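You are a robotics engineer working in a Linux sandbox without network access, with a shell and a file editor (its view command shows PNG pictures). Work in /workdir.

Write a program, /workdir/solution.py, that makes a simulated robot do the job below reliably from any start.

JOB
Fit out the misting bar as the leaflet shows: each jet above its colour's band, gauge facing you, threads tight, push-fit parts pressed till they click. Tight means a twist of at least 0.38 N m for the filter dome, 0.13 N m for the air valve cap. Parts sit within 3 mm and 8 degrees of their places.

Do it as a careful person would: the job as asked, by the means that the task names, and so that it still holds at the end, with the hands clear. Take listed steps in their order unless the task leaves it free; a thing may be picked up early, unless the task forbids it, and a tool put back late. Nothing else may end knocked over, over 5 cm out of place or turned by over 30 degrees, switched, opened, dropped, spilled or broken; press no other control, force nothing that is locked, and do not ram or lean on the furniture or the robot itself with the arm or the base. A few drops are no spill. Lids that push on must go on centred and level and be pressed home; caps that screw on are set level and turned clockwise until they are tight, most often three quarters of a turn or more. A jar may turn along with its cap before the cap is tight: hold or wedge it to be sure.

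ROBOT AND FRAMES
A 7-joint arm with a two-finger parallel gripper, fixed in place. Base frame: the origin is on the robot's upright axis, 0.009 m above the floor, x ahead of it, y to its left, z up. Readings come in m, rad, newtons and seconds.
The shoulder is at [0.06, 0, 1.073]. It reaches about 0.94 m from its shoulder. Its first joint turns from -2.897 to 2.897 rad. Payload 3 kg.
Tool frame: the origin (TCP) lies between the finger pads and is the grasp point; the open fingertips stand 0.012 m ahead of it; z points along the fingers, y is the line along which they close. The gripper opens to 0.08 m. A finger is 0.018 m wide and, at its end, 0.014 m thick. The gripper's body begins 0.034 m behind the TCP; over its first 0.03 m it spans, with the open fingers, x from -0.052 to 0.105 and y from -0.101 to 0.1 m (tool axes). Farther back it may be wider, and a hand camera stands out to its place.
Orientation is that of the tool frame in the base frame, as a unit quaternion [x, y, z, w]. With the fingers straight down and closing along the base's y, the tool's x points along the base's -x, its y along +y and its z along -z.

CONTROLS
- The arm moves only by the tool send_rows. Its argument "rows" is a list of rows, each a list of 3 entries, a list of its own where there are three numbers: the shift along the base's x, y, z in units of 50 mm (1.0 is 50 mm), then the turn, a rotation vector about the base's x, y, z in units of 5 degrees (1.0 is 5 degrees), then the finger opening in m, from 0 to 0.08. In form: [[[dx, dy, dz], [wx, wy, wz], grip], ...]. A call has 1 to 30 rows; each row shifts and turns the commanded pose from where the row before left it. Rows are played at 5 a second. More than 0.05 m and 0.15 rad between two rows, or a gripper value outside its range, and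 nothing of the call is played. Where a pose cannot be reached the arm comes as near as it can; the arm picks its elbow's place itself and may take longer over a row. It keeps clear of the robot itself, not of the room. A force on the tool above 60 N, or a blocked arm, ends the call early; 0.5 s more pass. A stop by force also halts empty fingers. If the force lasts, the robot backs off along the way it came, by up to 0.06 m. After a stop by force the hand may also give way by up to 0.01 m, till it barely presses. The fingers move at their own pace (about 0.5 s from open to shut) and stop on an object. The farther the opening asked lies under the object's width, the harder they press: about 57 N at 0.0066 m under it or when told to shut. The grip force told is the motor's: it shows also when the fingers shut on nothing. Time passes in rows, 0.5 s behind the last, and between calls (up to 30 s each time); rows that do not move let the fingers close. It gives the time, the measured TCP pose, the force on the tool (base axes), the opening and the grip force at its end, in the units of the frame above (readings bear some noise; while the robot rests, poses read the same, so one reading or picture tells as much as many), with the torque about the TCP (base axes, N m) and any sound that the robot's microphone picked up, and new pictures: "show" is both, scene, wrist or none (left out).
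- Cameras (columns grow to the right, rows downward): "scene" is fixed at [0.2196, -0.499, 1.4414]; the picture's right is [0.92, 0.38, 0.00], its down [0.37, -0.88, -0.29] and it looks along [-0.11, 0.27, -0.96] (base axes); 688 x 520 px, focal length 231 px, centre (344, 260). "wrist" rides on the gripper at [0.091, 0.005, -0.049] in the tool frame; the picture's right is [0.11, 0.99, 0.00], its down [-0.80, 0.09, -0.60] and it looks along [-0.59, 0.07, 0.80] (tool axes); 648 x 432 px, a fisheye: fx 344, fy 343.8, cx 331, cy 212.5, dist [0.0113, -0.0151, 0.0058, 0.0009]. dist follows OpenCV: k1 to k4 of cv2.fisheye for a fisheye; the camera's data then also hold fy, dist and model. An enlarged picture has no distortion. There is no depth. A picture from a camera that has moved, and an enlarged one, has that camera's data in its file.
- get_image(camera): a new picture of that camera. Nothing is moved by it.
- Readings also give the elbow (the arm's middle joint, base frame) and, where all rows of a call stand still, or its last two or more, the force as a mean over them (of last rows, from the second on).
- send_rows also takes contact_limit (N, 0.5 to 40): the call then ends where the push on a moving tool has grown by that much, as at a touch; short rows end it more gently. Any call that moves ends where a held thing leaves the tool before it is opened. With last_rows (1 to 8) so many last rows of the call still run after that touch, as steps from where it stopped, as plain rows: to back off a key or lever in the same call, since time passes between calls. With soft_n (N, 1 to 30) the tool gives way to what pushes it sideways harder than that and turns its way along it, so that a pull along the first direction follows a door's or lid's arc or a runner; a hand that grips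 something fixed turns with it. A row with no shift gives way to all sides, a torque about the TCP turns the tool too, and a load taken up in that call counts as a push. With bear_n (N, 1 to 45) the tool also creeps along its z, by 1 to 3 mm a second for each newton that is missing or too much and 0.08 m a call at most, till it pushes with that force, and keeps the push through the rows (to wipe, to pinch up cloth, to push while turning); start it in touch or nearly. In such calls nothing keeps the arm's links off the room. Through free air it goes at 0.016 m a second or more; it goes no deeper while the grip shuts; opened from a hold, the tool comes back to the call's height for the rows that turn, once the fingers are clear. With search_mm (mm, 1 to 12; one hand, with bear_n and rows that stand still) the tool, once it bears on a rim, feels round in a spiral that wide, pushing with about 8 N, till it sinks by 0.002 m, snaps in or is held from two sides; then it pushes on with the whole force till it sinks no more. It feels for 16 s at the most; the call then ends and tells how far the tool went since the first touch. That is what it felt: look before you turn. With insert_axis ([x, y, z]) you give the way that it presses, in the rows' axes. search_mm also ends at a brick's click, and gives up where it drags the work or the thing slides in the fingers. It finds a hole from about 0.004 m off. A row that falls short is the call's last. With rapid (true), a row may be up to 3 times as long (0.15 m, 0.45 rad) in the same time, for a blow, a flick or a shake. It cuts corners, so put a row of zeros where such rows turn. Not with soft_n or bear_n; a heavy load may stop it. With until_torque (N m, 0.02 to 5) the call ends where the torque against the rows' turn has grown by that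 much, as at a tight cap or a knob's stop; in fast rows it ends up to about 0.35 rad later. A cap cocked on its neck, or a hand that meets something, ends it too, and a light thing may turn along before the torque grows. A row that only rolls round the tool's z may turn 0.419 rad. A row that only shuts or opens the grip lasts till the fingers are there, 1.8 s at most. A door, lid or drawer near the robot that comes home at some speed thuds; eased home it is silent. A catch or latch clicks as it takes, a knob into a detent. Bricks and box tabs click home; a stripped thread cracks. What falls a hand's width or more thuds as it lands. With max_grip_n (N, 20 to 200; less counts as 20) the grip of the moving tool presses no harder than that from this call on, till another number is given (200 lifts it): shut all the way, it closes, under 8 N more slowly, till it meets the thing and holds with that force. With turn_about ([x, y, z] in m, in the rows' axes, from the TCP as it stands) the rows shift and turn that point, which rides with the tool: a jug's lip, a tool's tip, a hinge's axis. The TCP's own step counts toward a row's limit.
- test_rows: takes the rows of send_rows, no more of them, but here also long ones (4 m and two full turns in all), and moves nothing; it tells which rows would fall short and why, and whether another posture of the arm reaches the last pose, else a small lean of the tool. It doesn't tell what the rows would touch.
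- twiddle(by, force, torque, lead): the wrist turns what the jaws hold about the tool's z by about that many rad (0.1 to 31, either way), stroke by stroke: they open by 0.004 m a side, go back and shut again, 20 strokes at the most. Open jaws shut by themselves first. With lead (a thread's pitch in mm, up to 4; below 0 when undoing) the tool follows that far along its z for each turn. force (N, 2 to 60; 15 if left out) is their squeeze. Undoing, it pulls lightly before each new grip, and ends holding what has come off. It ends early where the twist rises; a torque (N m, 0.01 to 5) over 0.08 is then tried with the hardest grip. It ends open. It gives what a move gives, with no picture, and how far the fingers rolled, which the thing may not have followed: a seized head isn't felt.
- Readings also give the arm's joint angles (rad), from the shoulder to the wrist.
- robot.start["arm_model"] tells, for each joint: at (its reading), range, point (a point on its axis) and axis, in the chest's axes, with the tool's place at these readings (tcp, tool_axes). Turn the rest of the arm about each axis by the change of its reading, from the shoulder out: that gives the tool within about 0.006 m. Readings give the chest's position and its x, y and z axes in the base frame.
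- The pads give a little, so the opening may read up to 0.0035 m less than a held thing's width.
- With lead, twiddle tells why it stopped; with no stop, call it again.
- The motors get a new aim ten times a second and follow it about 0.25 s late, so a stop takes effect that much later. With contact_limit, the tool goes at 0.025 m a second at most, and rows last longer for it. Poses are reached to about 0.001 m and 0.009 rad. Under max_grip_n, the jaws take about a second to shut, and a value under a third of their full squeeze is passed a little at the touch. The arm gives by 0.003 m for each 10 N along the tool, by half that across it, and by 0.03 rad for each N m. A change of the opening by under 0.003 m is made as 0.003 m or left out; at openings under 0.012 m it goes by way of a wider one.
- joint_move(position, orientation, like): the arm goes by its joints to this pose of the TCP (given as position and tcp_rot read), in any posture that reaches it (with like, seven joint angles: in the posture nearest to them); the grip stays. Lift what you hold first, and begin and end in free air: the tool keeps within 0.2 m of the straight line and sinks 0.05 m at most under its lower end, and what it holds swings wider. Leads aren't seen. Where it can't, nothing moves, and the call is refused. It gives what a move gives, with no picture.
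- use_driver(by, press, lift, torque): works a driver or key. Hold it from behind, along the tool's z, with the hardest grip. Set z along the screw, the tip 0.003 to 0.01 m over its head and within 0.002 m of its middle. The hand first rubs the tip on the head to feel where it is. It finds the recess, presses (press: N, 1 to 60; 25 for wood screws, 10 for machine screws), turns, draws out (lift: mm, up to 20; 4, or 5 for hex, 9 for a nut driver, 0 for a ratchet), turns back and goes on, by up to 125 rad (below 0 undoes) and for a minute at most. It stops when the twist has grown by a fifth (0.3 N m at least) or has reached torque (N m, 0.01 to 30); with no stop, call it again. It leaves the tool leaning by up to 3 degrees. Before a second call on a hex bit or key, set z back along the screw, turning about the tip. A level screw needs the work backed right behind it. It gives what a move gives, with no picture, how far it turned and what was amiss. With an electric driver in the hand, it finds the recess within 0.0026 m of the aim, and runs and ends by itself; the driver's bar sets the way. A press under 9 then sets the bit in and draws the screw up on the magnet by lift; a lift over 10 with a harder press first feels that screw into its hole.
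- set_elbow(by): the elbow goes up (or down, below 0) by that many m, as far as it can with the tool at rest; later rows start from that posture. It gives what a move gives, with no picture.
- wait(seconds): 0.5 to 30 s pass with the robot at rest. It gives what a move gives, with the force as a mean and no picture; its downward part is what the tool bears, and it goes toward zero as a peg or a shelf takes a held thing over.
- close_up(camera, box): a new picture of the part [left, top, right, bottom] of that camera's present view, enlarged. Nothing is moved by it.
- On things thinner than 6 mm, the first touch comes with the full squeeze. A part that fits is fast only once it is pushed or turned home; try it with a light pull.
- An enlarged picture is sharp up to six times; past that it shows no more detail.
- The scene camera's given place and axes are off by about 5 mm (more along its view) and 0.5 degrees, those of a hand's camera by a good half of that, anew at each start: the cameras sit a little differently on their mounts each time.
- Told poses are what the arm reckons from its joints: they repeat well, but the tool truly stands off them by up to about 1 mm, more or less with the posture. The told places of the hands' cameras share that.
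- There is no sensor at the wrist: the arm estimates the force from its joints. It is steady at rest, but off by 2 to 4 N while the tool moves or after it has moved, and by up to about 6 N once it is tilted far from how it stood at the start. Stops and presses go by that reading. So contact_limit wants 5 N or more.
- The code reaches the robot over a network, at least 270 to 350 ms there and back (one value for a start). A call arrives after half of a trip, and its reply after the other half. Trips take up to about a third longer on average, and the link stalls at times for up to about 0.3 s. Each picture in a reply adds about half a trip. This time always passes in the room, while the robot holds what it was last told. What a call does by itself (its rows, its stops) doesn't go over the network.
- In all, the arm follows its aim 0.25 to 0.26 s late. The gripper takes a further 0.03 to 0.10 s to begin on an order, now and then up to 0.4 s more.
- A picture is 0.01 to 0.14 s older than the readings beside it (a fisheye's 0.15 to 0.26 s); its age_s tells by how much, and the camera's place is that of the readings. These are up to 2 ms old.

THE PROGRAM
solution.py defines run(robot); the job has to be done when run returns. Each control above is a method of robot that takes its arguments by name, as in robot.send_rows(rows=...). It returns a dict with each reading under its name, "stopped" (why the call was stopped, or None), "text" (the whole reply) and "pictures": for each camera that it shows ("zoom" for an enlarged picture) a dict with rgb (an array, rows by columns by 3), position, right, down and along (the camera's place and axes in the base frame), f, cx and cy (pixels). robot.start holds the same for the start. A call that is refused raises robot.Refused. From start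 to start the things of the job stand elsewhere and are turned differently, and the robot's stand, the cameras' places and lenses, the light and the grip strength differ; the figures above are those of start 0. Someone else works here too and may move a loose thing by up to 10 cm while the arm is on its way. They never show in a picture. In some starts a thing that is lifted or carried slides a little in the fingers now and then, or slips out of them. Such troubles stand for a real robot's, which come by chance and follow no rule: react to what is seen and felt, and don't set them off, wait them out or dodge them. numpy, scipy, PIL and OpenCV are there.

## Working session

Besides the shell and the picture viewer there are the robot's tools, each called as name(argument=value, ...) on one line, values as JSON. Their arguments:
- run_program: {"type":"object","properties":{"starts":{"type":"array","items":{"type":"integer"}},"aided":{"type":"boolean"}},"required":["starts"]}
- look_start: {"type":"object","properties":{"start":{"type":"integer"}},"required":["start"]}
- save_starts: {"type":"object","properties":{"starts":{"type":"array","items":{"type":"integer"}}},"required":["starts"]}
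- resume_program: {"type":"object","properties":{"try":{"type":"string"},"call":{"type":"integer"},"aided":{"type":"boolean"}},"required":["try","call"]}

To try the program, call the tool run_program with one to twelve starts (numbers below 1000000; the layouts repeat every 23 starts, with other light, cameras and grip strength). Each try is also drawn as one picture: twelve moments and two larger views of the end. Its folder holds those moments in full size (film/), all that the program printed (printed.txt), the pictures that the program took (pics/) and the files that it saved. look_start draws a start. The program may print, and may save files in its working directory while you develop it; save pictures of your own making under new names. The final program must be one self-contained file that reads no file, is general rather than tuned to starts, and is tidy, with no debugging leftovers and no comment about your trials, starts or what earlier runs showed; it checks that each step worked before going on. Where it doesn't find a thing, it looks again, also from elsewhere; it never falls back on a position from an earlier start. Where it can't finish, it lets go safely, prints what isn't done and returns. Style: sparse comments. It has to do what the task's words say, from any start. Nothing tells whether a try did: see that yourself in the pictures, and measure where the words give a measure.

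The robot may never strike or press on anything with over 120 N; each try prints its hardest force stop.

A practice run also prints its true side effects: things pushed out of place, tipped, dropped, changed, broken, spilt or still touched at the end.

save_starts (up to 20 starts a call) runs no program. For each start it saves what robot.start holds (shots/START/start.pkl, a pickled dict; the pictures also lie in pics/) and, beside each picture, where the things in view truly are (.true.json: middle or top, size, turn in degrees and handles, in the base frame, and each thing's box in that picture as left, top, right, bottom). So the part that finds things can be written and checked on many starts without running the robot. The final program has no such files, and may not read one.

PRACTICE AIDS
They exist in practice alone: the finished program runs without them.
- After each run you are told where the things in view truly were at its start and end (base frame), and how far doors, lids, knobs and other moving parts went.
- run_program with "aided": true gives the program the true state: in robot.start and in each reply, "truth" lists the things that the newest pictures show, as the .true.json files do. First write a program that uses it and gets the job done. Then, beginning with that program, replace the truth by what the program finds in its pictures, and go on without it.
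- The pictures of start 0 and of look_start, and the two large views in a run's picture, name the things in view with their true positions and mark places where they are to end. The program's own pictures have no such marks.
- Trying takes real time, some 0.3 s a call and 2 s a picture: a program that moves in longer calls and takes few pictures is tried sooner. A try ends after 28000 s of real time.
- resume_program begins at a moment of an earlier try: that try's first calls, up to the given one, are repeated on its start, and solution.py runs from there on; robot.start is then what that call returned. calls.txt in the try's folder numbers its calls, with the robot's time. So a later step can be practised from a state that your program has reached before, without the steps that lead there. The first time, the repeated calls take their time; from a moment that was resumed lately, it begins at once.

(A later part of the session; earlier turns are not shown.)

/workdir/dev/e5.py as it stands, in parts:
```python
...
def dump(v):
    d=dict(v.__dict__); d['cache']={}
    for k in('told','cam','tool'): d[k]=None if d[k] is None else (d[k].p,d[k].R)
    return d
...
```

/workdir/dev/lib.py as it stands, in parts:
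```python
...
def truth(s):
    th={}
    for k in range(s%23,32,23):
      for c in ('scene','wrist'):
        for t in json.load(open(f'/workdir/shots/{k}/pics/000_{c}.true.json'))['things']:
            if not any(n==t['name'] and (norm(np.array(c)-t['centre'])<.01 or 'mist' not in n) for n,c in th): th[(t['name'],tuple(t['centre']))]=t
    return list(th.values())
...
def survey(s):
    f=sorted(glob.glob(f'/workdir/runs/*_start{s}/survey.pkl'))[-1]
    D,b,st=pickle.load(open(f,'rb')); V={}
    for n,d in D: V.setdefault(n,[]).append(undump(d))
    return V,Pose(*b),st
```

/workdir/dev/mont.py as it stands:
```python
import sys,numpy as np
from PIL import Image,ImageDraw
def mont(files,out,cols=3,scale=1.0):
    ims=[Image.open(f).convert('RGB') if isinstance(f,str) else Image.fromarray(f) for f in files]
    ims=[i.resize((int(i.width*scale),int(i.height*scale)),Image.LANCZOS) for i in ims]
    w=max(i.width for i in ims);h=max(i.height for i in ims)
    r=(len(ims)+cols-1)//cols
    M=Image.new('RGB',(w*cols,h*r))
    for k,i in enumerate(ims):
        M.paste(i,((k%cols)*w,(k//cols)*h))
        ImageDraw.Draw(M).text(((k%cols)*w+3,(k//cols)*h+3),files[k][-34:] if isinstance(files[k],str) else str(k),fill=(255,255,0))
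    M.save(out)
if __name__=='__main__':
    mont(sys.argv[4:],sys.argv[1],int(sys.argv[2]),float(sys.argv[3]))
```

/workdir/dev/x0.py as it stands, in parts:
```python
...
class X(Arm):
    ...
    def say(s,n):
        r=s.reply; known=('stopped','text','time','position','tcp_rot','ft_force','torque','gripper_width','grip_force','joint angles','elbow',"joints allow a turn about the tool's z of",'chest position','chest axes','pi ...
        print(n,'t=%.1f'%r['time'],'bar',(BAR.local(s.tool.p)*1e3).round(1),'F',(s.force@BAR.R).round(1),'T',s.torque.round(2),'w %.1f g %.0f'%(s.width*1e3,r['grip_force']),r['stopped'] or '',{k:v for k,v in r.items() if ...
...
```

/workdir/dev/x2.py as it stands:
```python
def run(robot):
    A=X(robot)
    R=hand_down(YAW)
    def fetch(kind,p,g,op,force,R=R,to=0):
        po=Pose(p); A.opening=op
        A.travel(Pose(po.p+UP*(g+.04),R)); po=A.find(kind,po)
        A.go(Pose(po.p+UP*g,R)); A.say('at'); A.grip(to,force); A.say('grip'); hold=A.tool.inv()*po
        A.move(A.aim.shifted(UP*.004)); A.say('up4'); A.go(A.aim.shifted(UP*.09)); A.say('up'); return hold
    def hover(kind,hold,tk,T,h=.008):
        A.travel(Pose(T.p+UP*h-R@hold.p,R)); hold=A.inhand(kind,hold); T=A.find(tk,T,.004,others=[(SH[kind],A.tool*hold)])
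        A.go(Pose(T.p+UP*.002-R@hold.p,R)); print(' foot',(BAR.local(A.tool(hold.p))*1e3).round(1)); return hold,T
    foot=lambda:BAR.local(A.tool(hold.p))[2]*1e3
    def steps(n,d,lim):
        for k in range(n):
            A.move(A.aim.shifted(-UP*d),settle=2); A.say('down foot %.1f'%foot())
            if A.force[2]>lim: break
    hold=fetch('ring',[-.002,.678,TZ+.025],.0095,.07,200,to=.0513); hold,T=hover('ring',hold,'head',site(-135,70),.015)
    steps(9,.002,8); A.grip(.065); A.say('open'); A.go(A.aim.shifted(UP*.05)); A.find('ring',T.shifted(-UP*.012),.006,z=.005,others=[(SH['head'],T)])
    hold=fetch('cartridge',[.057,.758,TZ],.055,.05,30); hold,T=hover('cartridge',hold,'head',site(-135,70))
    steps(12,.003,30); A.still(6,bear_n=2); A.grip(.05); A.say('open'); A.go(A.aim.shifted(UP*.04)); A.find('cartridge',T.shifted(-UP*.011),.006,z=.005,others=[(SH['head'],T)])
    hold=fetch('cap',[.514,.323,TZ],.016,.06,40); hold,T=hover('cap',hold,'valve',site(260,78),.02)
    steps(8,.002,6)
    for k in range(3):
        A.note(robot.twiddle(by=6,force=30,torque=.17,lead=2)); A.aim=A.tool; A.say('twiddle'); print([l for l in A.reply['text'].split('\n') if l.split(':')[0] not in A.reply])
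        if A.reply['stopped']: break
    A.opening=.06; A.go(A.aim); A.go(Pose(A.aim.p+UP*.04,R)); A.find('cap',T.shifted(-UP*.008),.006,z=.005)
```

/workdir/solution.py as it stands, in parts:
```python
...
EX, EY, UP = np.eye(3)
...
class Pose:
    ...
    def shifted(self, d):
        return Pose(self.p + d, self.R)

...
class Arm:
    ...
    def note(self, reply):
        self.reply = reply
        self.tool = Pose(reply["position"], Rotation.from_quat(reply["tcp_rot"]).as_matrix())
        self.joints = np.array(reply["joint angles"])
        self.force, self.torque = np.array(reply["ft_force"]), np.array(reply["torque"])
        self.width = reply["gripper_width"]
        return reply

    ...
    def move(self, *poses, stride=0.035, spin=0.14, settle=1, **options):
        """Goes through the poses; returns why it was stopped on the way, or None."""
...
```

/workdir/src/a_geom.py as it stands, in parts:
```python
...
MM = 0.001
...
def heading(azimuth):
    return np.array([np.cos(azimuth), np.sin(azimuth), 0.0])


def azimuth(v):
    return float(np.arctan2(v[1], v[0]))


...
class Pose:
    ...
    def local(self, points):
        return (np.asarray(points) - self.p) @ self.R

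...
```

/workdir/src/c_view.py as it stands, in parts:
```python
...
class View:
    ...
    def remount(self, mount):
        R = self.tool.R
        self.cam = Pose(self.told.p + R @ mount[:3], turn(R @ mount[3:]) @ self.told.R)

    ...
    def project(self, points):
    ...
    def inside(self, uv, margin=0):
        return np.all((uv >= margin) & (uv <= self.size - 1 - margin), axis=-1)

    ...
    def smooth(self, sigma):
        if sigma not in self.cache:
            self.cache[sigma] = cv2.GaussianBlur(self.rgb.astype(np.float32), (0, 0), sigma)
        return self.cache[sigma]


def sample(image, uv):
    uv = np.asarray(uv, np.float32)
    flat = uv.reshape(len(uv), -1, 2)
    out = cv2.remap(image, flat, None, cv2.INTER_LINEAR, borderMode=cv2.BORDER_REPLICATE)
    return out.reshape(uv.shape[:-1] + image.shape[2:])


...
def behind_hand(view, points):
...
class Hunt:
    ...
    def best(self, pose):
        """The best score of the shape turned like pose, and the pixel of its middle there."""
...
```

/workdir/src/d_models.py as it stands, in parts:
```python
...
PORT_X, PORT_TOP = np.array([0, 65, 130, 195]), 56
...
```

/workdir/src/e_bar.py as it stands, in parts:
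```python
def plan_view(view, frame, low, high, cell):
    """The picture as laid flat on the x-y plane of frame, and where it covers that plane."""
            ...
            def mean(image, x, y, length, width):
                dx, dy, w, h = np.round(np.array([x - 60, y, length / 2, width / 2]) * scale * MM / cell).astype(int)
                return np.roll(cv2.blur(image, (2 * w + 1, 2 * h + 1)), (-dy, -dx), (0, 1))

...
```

View /tmp/a.png

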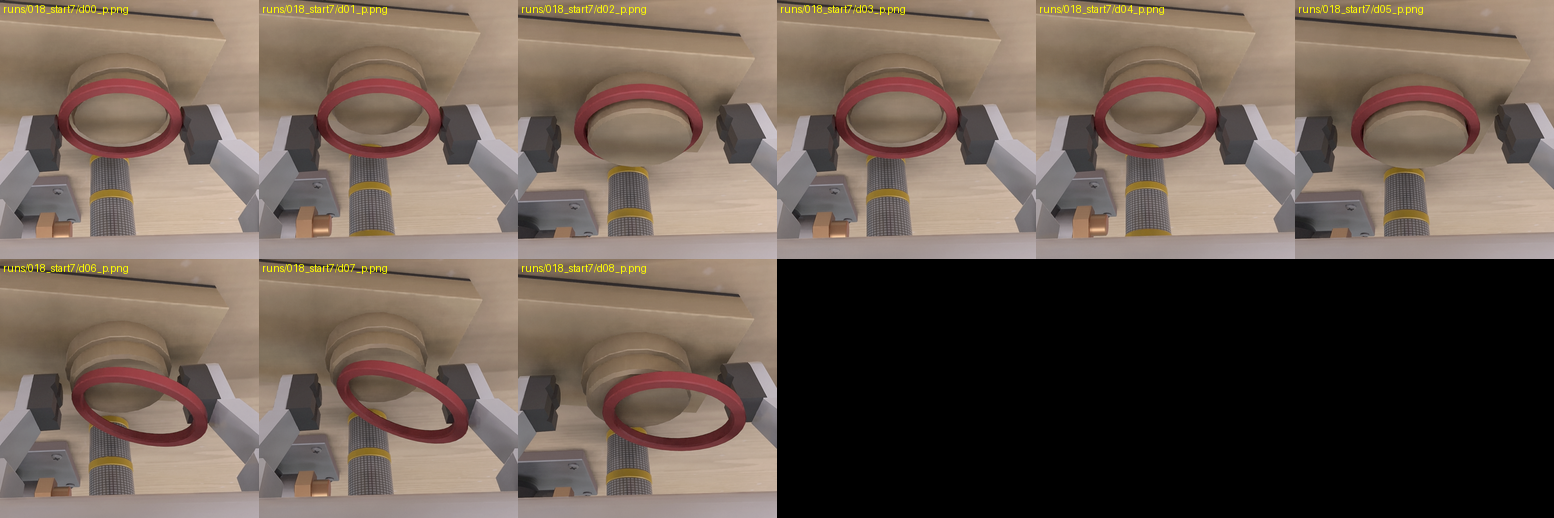

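```bash
cd /workdir
python - <<'EOF'
s=open('dev/x2.py').read()
s=s.replace(".0095,.07,200,to=.0513)",".008,.07,20,to=.0526)").replace("A.move(A.aim.shifted(UP*.004)); A.say('up4');","[A.move(Pose(po.p+UP*(g+.013),R),stride=.001) for _ in range(3 if to else 0)]; A.say('up4');")
open('dev/x2.py','w').write(s)
EOF
cat src/*.py dev/x0.py dev/x2.py > solution.py
```

```text
(no output)
```

run_program(starts=[7])

```text
start 7: the program ran to its end; ended at 195 s after 69 calls; force stops 0; side effects: none; picture: runs/019_start7/film.png
truly, at the start (base frame, m): seal ring middle [-0.002, 0.678, 0.76], turned -56.0 degrees; valve float middle [0.233, 0.578, 0.751], turned -162.0 degrees; mesh cartridge middle [0.057, 0.758, 0.763], turned 35.0 degrees; filter dome middle [0.206, 0.485, 0.758], turned 119.0 degrees; air valve cap middle [0.514, 0.323, 0.745], turned 36.0 degrees; small pressure gauge middle [0.24, 0.661, 0.748], turned -33.0 degrees; mist riser middle [0.365, 0.556, 0.777], turned 63.0 degrees; mist riser middle [0.414, 0.523, 0.777], turned -44.0 degrees; mist riser middle [0.464, 0.489, 0.777], turned -176.0 degrees; mist riser middle [0.514, 0.456, 0.777], turned 96.0 degrees; blue jet middle [0.4, 0.368, 0.741], turned 83.0 degrees; orange jet middle [0.439, 0.383, 0.741], turned 123.0 degrees; green jet middle [0.542, 0.51, 0.749], turned -102.0 degrees; red jet middle [0.444, 0.569, 0.749], turned 115.0 degrees; mist spreader middle [0.607, 0.425, 0.742], turned 85.0 degrees; mist spreader middle [0.292, 0.405, 0.742], turned -153.0 degrees
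truly, at the end (base frame, m): seal ring middle [0.182, 0.762, 0.793], turned -57.0 degrees; valve float middle [0.233, 0.578, 0.751], turned -162.0 degrees; mesh cartridge middle [0.182, 0.761, 0.823], turned 34.0 degrees; filter dome middle [0.206, 0.485, 0.758], turned 119.0 degrees; air valve cap middle [0.521, 0.56, 0.813], turned -96.0 degrees; small pressure gauge middle [0.24, 0.661, 0.748], turned -33.0 degrees; mist riser middle [0.365, 0.556, 0.777], turned 63.0 degrees; mist riser middle [0.414, 0.523, 0.777], turned -44.0 degrees; mist riser middle [0.464, 0.489, 0.777], turned -176.0 degrees; mist riser middle [0.514, 0.456, 0.777], turned 96.0 degrees; blue jet middle [0.4, 0.368, 0.741], turned 83.0 degrees; orange jet middle [0.439, 0.383, 0.741], turned 123.0 degrees; green jet middle [0.542, 0.51, 0.749], turned -102.0 degrees; red jet middle [0.444, 0.569, 0.749], turned 115.0 degrees; mist spreader middle [0.607, 0.425, 0.742], turned 85.0 degrees; mist spreader middle [0.292, 0.405, 0.742], turned -153.0 degrees
13] w 29.1 g 26  
down foot 60.9 t=61.7 bar [-135.1    0.3  116.1] F [-0.6  0.1  1.5] T [-0.18 -0.09  0.15] w 29.1 g 26  
down foot 60.5 t=63.1 bar [-135.2    0.3  115.7] F [ 0.5 -2.4  6.2] T [-0.2  -0.07  0.16] w 29.1 g 25  
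down foot 60.5 t=64.5 bar [-135.2    0.3  115.7] F [ 1.4 -4.7 11.2] T [-0.27 -0.08  0.16] w 29.1 g 25  
down foot 60.5 t=66.0 bar [-135.2    0.2  115.7] F [ 2.4 -7.1 16.2] T [-0.3  -0.09  0.15] w 29.1 g 25  
down foot 60.5 t=67.4 bar [-135.2    0.2  115.7] F [ 3.3 -9.4 21. ] T [-0.35 -0.1   0.15] w 29.1 g 26  
down foot 60.5 t=68.8 bar [-135.5    0.6  115.7] F [  3.8 -10.7  25.4] T [-0.34 -0.12  0.13] w 29.1 g 26  
down foot 60.6 t=70.2 bar [-135.6    1.4  115.8] F [ 3.3 -9.7 29.6] T [-0.28 -0.16  0.13] w 29.3 g 26  
down foot 60.4 t=71.6 bar [-135.8    1.6  115.6] F [  3.8 -11.2  33.9] T [-0.3  -0.17  0.14] w 29.3 g 26  
open t=75.0 bar [-135.1    0.9  115.3] F [-0.1  0.5  1.4] T [-0.28 -0.03  0.12] w 50.1 g 0  
 found cartridge [-134.6   -0.4   60.8] 0.84
 found cap [ 374.7 -206.9    0.3] 0.94
at t=85.4 bar [ 374.2 -206.4   16.5] F [0.1 1.2 2.6] T [-0.04  0.12  0.11] w 60.1 g 0  
grip t=87.7 bar [ 374.2 -206.4   16.6] F [0.2 1.3 2.6] T [-0.02  0.12  0.12] w 37.4 g 34  
up4 t=87.7 bar [ 374.2 -206.4   16.6] F [0.2 1.3 2.6] T [-0.02  0.12  0.12] w 37.4 g 34  
up t=89.5 bar [ 373.8 -206.9  107.2] F [-0.1 -0.4 -0.3] T [-0.02 -0.08  0.05] w 37.4 g 35  
 inhand cap [0.06 0.34 0.06] [ 0.3 -0.4] 0.96
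 found valve [259.2  -0.4  78.1] 0.81
 foot [259.5  -0.3  80.5]
down foot 78.4 t=97.0 bar [259.1   0.   94.8] F [-0.8 -0.2  1.5] T [-0.25  0.01  0.11] w 37.4 g 34  
down foot 76.6 t=98.4 bar [259.3  -0.   93. ] F [-1.3 -0.1  2. ] T [-0.2   0.02  0.12] w 37.4 g 34  
down foot 74.0 t=99.8 bar [258.8   0.5  90.4] F [-1.4  1.6  1.2] T [-0.2   0.    0.19] w 37.4 g 35  
down foot 74.0 t=101.3 bar [258.8   0.5  90.4] F [-1.3 -1.   4.7] T [-0.22  0.    0.19] w 37.4 g 34  
down foot 74.0 t=102.7 bar [258.8   0.5  90.4] F [-1.5 -2.8  8.4] T [-0.25  0.04  0.19] w 37.4 g 35  
twiddle t=132.3 bar [259.1  -0.5  87.9] F [0.1 0.1 0.9] T [-0.14  0.14  0.04] w 56.8 g 0  {'fingers rolled': 6.004, 'strokes': 4}
[]
twiddle t=164.5 bar [259.2  -0.4  86.2] F [-1.3  1.   0.9] T [-0.21 -0.08  0.18] w 57.5 g 0  {'fingers rolled': 6.004, 'strokes': 4}
[]
twiddle t=191.0 bar [259.    0.2  84.4] F [0.2 0.5 1. ] T [-0.04  0.22  0.06] w 57.4 g 0 the twist at the wrist rose to the torque asked for {'fingers rolled': 2.985, 'strokes': 4}
[]
 found cap [259.1   0.2  67.8] 0.93
```

```bash
cd /workdir && sed -n 1,28p runs/019_start7/printed.txt | cut -c1-110; python dev/mont.py /tmp/a.png 6 .4 $(ls runs/019_start7/d*.png)
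```

```text
 found ring [-250.3 -166.    25.2] 0.8
at t=8.3 bar [-250.5 -165.5   33.2] F [-0.7  0.3  1.4] T [-0.16 -0.09  0.2 ] w 70.0 g 0  
grip t=10.8 bar [-250.5 -165.5   33.3] F [-0.7  0.3  1.3] T [-0.18 -0.12  0.2 ] w 52.6 g 4  
up4 t=16.9 bar [-250.5 -165.1   46. ] F [-0.7  0.5 -0.7] T [-0.16  0.02 -0.03] w 52.2 g 1  
up t=18.7 bar [-250.3 -166.1  136.6] F [-1.1  1.2  0.8] T [-0.25  0.15  0.04] w 52.2 g 1  
 inhand ring [-0.46  0.07  3.55] [-0.2  0.4] 0.9
 found head [-135.     0.7   70.4] 0.69
 foot [-135.3    1.2   72.3]
down foot 70.0 t=26.0 bar [-135.4    1.4   81.7] F [0.1 0.1 2.9] T [-0.05  0.18  0.22] w 52.2 g 1  
down foot 68.0 t=27.4 bar [-135.3    1.3   79.7] F [-0.2 -0.1  3. ] T [-0.15  0.18  0.23] w 52.4 g 2  
down foot 66.1 t=28.9 bar [-135.2    1.4   77.8] F [-0.8  0.3  3.1] T [-0.19  0.14  0.27] w 52.5 g 3  
down foot 64.2 t=30.3 bar [-135.2    1.3   75.9] F [-0.6  0.1  2.8] T [-0.23  0.1   0.27] w 52.5 g 3  
down foot 62.2 t=31.7 bar [-135.3    1.3   73.9] F [-0.8  0.1  3.3] T [-0.22  0.08  0.17] w 52.5 g 3  
down foot 60.1 t=33.1 bar [-135.4    1.2   71.8] F [-0.4  0.9  2.9] T [-0.27  0.14  0.2 ] w 52.5 g 4  
down foot 58.3 t=34.5 bar [-135.4    1.2   70. ] F [-0.3  0.4  3.5] T [-0.2   0.08  0.22] w 52.5 g 3  
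down foot 58.3 t=36.0 bar [-135.4    1.2   70. ] F [ 0.1 -0.8  6.6] T [-0.23  0.03  0.19] w 52.6 g 3  
down foot 58.3 t=37.4 bar [-135.4    1.2   70. ] F [ 1.  -2.7  9.9] T [-0.26  0.01  0.17] w 52.6 g 4  
open t=39.0 bar [-135.4    0.9   69.9] F [-0.3  0.7  2.7] T [-0.2   0.06  0.2 ] w 64.5 g 0  
 found ring [-135.1    0.4   58.5] 0.99
 found cartridge [-241.5  -67.9    0.9] 0.87
at t=46.6 bar [-241.1  -68.    55.7] F [0.2 0.3 2.5] T [-0.03 -0.13  0.03] w 49.6 g 0  
grip t=48.6 bar [-241.1  -67.9   55.8] F [0.2 0.1 2.9] T [-0.01 -0.17  0.08] w 29.1 g 26  
up4 t=48.6 bar [-241.1  -67.9   55.8] F [0.2 0.1 2.9] T [-0.01 -0.17  0.08] w 29.1 g 26  
up t=50.5 bar [-241.7  -67.6  145.8] F [-0.8  0.9  0.6] T [-0.24  0.07 -0.05] w 29.1 g 26  
 inhand cartridge [ 0.12 -0.12  0.33] [ 0.2 -0.2] 0.88
 found head [-135.1    0.4   70.7] 0.67
 foot [-135.     0.5   73. ]
down foot 69.8 t=57.3 bar [-135.     0.6  125. ] F [-0.4  0.1  2.6] T [-0.11  0.09  0.13] w 29.1 g 26  
```

View /tmp/a.png

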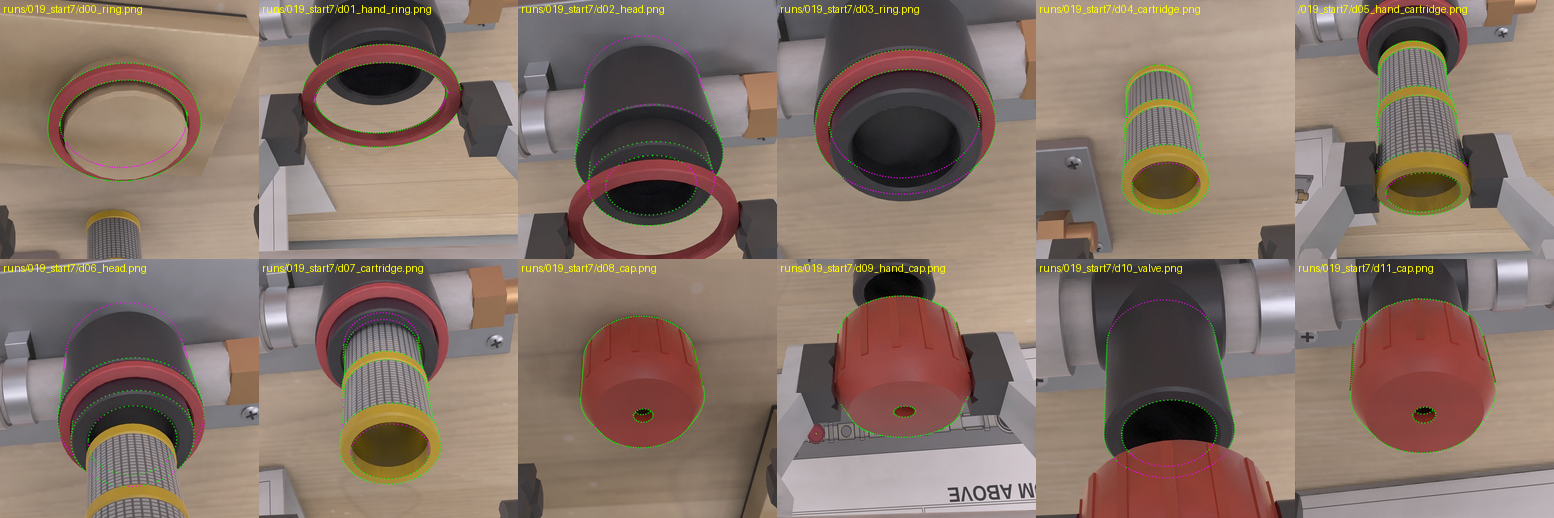

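```bash
cd /workdir
tail -8 runs/019_start7/calls.txt; cat > dev/x3.py <<'EOF'
def run(robot):
    A=X(robot)
    for t in (.17,.22,.28,.35,.45,.6,.8,1.1):
        A.note(robot.twiddle(by=2,force=30,torque=t,lead=2.5)); A.aim=A.tool; A.say('tw %.2f'%t)
        r=robot.get_image(camera='wrist'); print([{k:v for k,v in x.items() if k not in('box','size','name')} for x in r['truth'] if 'cap' in x['name']])
        if 'heard' in A.reply: break
EOF
cat src/*.py dev/x0.py dev/x3.py > solution.py
```

```text
62 101.3 s send_rows
63 102.7 s send_rows
64 132.3 s twiddle
65 164.5 s twiddle
66 191.0 s twiddle
67 192.4 s send_rows
68 194.6 s send_rows
69 194.9 s close_up
```

resume_program(try="019_start7", call=66, aided=true)

```text
start 7: the program ran to its end; ended at 309 s after 17 calls; force stops 0; side effects: the hand isn't clear of mb vent; picture: runs/020_start7/film.png
truly, at the start (base frame, m): seal ring middle [-0.002, 0.678, 0.76], turned -56.0 degrees; valve float middle [0.233, 0.578, 0.751], turned -162.0 degrees; mesh cartridge middle [0.057, 0.758, 0.763], turned 35.0 degrees; filter dome middle [0.206, 0.485, 0.758], turned 119.0 degrees; air valve cap middle [0.514, 0.323, 0.745], turned 36.0 degrees; small pressure gauge middle [0.24, 0.661, 0.748], turned -33.0 degrees; mist riser middle [0.365, 0.556, 0.777], turned 63.0 degrees; mist riser middle [0.414, 0.523, 0.777], turned -44.0 degrees; mist riser middle [0.464, 0.489, 0.777], turned -176.0 degrees; mist riser middle [0.514, 0.456, 0.777], turned 96.0 degrees; blue jet middle [0.4, 0.368, 0.741], turned 83.0 degrees; orange jet middle [0.439, 0.383, 0.741], turned 123.0 degrees; green jet middle [0.542, 0.51, 0.749], turned -102.0 degrees; red jet middle [0.444, 0.569, 0.749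], turned 115.0 degrees; mist spreader middle [0.607, 0.425, 0.742], turned 85.0 degrees; mist spreader middle [0.292, 0.405, 0.742], turned -153.0 degrees
truly, at the end (base frame, m): seal ring middle [0.182, 0.762, 0.793], turned -57.0 degrees; valve float middle [0.233, 0.578, 0.751], turned -162.0 degrees; mesh cartridge middle [0.182, 0.761, 0.823], turned 34.0 degrees; filter dome middle [0.206, 0.485, 0.758], turned 119.0 degrees; air valve cap middle [0.521, 0.56, 0.813], turned -97.0 degrees; small pressure gauge middle [0.24, 0.661, 0.748], turned -33.0 degrees; mist riser middle [0.365, 0.556, 0.777], turned 63.0 degrees; mist riser middle [0.414, 0.523, 0.777], turned -44.0 degrees; mist riser middle [0.464, 0.489, 0.777], turned -176.0 degrees; mist riser middle [0.514, 0.456, 0.777], turned 96.0 degrees; blue jet middle [0.4, 0.368, 0.741], turned 83.0 degrees; orange jet middle [0.439, 0.383, 0.741], turned 123.0 degrees; green jet middle [0.542, 0.51, 0.749], turned -102.0 degrees; red jet middle [0.444, 0.569, 0.749], turned 115.0 degrees; mist spreader middle [0.607, 0.425, 0.742], turned 85.0 degrees; mist spreader middle [0.292, 0.405, 0.742], turned -153.0 degrees
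tw 0.17 t=204.6 bar [259.2  -0.4  84.8] F [-1.5  1.3  0.9] T [-0.26  0.09  0.16] w 57.3 g 0 the twist at the wrist rose to the torque asked for {'fingers rolled': 0.017, 'strokes': 2}
[{'centre': [0.521, 0.56, 0.813], 'yaw': -97.0, 'tilt': 0, 'foot_top_z': [0.801, 0.826]}]
tw 0.22 t=218.2 bar [259.1  -0.3  84.8] F [-0.2  0.9  1.1] T [-0.08  0.08  0.01] w 57.3 g 0 the twist at the wrist rose to the torque asked for {'fingers rolled': 0.017, 'strokes': 2}
[{'centre': [0.521, 0.56, 0.813], 'yaw': -95.0, 'tilt': 0, 'foot_top_z': [0.801, 0.826]}]
tw 0.28 t=232.2 bar [258.5  -0.6  85.1] F [0.5 0.9 2.2] T [-0.09  0.16  0.06] w 56.6 g 0 the twist at the wrist rose to the torque asked for {'fingers rolled': 0.035, 'strokes': 2}
[{'centre': [0.521, 0.56, 0.813], 'yaw': -96.0, 'tilt': 0, 'foot_top_z': [0.801, 0.826]}]
tw 0.35 t=246.1 bar [259.2  -0.4  85. ] F [-0.8  0.7  0.8] T [-0.16  0.01  0.07] w 57.5 g 0 the twist at the wrist rose to the torque asked for {'fingers rolled': 0.035, 'strokes': 2}
[{'centre': [0.521, 0.56, 0.813], 'yaw': -93.0, 'tilt': 0, 'foot_top_z': [0.801, 0.826]}]
tw 0.45 t=259.9 bar [259.2  -0.1  85. ] F [-1.3  0.5  0.7] T [-0.3   0.02  0.07] w 57.3 g 0 the twist at the wrist rose to the torque asked for {'fingers rolled': 0.035, 'strokes': 2}
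[{'centre': [0.521, 0.56, 0.813], 'yaw': -94.0, 'tilt': 0, 'foot_top_z': [0.801, 0.826]}]
tw 0.60 t=273.7 bar [259.2   0.5  85.1] F [-0.3 -0.5  1.9] T [ 0.11  0.16 -0.04] w 57.0 g 0 the twist at the wrist rose to the torque asked for {'fingers rolled': 0.14, 'strokes': 2}
[{'centre': [0.521, 0.56, 0.813], 'yaw': -95.0, 'tilt': 0, 'foot_top_z': [0.801, 0.826]}]
tw 0.80 t=289.8 bar [259.1   0.1  86. ] F [0.8 1.  0.7] T [-0.08  0.24  0.03] w 57.0 g 0 the twist at the wrist rose to the torque asked for {'fingers rolled': 0.506, 'strokes': 2}
[{'centre': [0.521, 0.56, 0.813], 'yaw': -94.0, 'tilt': 0, 'foot_top_z': [0.801, 0.826]}]
tw 1.10 t=308.5 bar [259.5  -0.7  85.9] F [0.9 0.2 1.4] T [0.02 0.22 0.07] w 56.8 g 0  {'fingers rolled': 2.007, 'strokes': 2}
[{'centre': [0.521, 0.56, 0.813], 'yaw': -97.0, 'tilt': 0, 'foot_top_z': [0.801, 0.826]}]
```

```bash
cd /workdir
cd dev && cat > t4.py <<'EOF'
from lib import *
C=pickle.load(open('cal.pkl','rb')); out=[]
KN={'seal ring':'ring','valve float':'float','mesh cartridge':'cartridge','filter dome':'dome','air valve cap':'cap','small pressure gauge':'gauge','mist riser':'riser','mist spreader':'spreader'}
for s in range(23):
    V,_,st=survey(s); p,R,sc,mount=C[s]; bar=Pose(p,R)
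    for vs in V.values():
        for v in vs: v.remount(mount)
    a=np.arange(12)*np.pi/6; circ=np.stack([np.cos(a),np.sin(a),0*a],1)
    def col(v,P):
        uv=v.project(P); k=v.inside(uv,3)&~behind_hand(v,P)
        return np.median(sample(v.smooth(.8),uv[k]),0) if k.mean()>.7 else None
    def add(n,P,views):
        for v in views:
            c=col(v,P(v) if callable(P) else P)
            if c is not None: out.append((s,n,c))
    for i,x in enumerate(PORT_X):
        top=bar(np.array([x,0,56])*MM*sc)
        add('white',top+circ*7*MM*sc,V['survey']); add('whitecal',top+circ*7*MM*sc,V['cal'])
        add('band%d'%i,lambda v:np.array([top+(heading(azimuth(v.cam.p-top)+d)*10.8-UP*7)*MM*sc for d in np.linspace(-.7,.7,7)]),V['cal'])
    add('plate',bar(np.array([[x,33,8] for x in (0,60,100,130)])*MM*sc),V['survey'])
    add('table',bar(np.array([[x,65,0] for x in (0,30,60,100,130)])*MM*sc),V['survey'])
    for t in truth(s):
        n=KN.get(t['name'],t['name']); c=np.array(t['centre']); top=np.array([*c[:2],t['foot_top_z'][1]])
        if n in('ring','cartridge'): P=top+circ*{'ring':24.4,'cartridge':13}[n]*MM*sc
        elif n in('float','cap','spreader'): P=top+circ*6*MM
        elif 'jet' in n or n=='dome' or (n=='gauge' and t['tilt']>45): P=c+circ*3*MM
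        else: continue
        add(n,P,V['survey'])
pickle.dump(out,open('col.pkl','wb'))
W={s:np.median([c for k,n,c in out if k==s and n=='whitecal'],0) for s in range(23)}
print(np.array([W[s] for s in range(23)]).round().T)
for n in sorted({o[1] for o in out}):
    c=np.array([c/W[s] for s,k,c in out if k==n],np.float32); h=cv2.cvtColor(c[None],cv2.COLOR_RGB2HSV)[0]; h[:,0]=(h[:,0]+60)%360-60
    print('%-10s %3d'%(n,len(c)),' | '.join(k+' '+' '.join(('%.0f' if k=='H' else '%.2f')%x for x in np.percentile(h[:,i],[1,10,50,90,99])) for i,k in enumerate('HSV')))
EOF
python t4.py
```

```text
[[172. 147. 158. 142. 174. 143. 112. 125. 171. 125. 120. 143. 122. 119. 151. 123. 140. 129. 208. 133. 128. 155. 124.]
 [159. 141. 163. 139. 183. 144. 112. 116. 174. 122. 114. 144. 130. 117. 156. 118. 140. 130. 206. 135. 124. 163. 129.]
 [141. 129. 155. 116. 170. 144. 101. 120. 147. 112. 105. 135. 125.  96. 140. 120. 124. 112. 186. 121. 117. 140. 125.]]
band0       43 H 209 213 221 233 235 | S 0.49 0.54 0.62 0.70 0.73 | V 0.48 0.52 0.66 0.85 0.90
band1       69 H -2 6 18 35 36 | S 0.49 0.53 0.67 0.92 0.99 | V 0.58 0.65 0.86 0.98 1.08
band2       69 H 110 115 131 154 157 | S 0.36 0.43 0.54 0.67 0.71 | V 0.42 0.46 0.51 0.58 0.61
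band3       46 H -24 -17 -1 21 22 | S 0.60 0.64 0.78 0.98 1.00 | V 0.56 0.61 0.69 0.78 0.88
blue jet    63 H 219 220 222 226 227 | S 0.57 0.61 0.69 0.73 0.76 | V 0.83 0.89 1.00 1.18 1.44
cap         47 H -8 -4 1 5 10 | S 0.52 0.63 0.71 0.76 0.77 | V 0.84 0.88 1.06 1.22 1.34
cartridge   50 H 41 43 46 49 50 | S 0.56 0.61 0.73 0.82 0.86 | V 0.93 1.05 1.28 1.50 1.75
dome        53 H 203 220 230 242 251 | S 0.06 0.08 0.11 0.14 0.15 | V 0.24 0.27 0.40 0.49 0.59
float       51 H 42 43 47 49 50 | S 0.58 0.63 0.74 0.85 0.89 | V 0.92 1.03 1.21 1.45 1.62
gauge       52 H 199 213 229 247 262 | S 0.03 0.04 0.08 0.13 0.15 | V 0.65 0.75 1.11 1.72 2.11
green jet   51 H 131 134 138 145 147 | S 0.43 0.49 0.54 0.60 0.65 | V 0.60 0.65 0.77 0.92 1.02
orange jet  51 H 15 19 21 25 27 | S 0.59 0.63 0.74 0.78 0.83 | V 0.81 0.92 1.17 1.47 1.59
plate       65 H 140 208 218 232 245 | S 0.02 0.06 0.08 0.12 0.15 | V 0.59 0.64 0.71 0.87 0.98
red jet     59 H -10 -7 -3 3 6 | S 0.57 0.59 0.66 0.73 0.77 | V 0.77 0.88 0.99 1.19 1.38
ring        43 H -7 -4 2 8 12 | S 0.56 0.59 0.64 0.69 0.70 | V 0.74 0.78 0.94 1.15 1.33
spreader   113 H 208 213 223 233 238 | S 0.09 0.10 0.12 0.15 0.16 | V 0.70 0.73 0.92 1.14 1.32
table       50 H 15 18 28 42 44 | S 0.16 0.21 0.29 0.34 0.39 | V 0.74 0.77 0.92 1.05 1.16
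white      230 H -53 40 230 262 290 | S 0.00 0.00 0.01 0.02 0.03 | V 0.96 1.02 1.11 1.25 1.35
whitecal   203 H -27 31 94 252 291 | S 0.00 0.00 0.01 0.03 0.04 | V 0.75 0.87 1.00 1.14 1.32
```

```bash
cd /workdir
cd dev && python - <<'EOF'
from lib import *
out=pickle.load(open('col.pkl','rb'))
W={s:np.median([c for k,n,c in out if k==s and n=='whitecal'],0) for s in range(23)}
for b in range(4):
    print(b,[int((cv2.cvtColor(np.median([c/W[s] for k,n,c in out if k==s and n=='band%d'%b],0).astype(np.float32)[None,None],cv2.COLOR_RGB2HSV)[0,0,0]+60)%360-60) for s in range(23)])
C=pickle.load(open('cal.pkl','rb')); ims=[]
for s in range(23):
    V,_,st=survey(s); p,R,sc,mount=C[s]; bar=Pose(p,R); acc=None
    for v in V['survey']:
        v.remount(mount); low,high,cell=(-.52,-.40),(.64,.30),.0018
        rgb,seen=plan_view(v,bar,low,high,cell); x,y=np.meshgrid(np.arange(low[0],high[0],cell),np.arange(low[1],high[1],cell)); c=bar.local(v.cam.p)
        d=np.where(seen,np.hypot(x-c[0],y-c[1]),9)
        if acc is None: acc=rgb*0; best=d*0+8
        k=d<best; acc[k]=rgb[k]/W[s]*160; best[k]=d[k]
    ims.append(np.clip(acc[::-1],0,255).astype(np.uint8))
pickle.dump(W,open('white.pkl','wb'))
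mont(ims[:12],'/tmp/a.png',3,1); mont(ims[12:],'/tmp/b.png',3,1)
EOF
```

```text
0 [220, 231, 212, 233, 219, 221, 216, 209, 224, 224, 234, 213, 222, 213, 220, 216, 232, 232, 229, 216, 212, 229, 223]
1 [17, 33, 7, 33, 16, 19, 13, -2, 25, 24, 35, 6, 17, 6, 17, 10, 34, 35, 28, 11, 1, 30, 23]
2 [129, 155, 116, 153, 129, 137, 124, 110, 138, 132, 155, 118, 132, 115, 131, 120, 154, 156, 140, 121, 115, 150, 139]
3 [-3, 21, -16, 17, -3, 0, -8, -23, 7, 5, 21, -16, -1, -16, -4, -13, 21, 21, 15, -11, -19, 15, 5]
```

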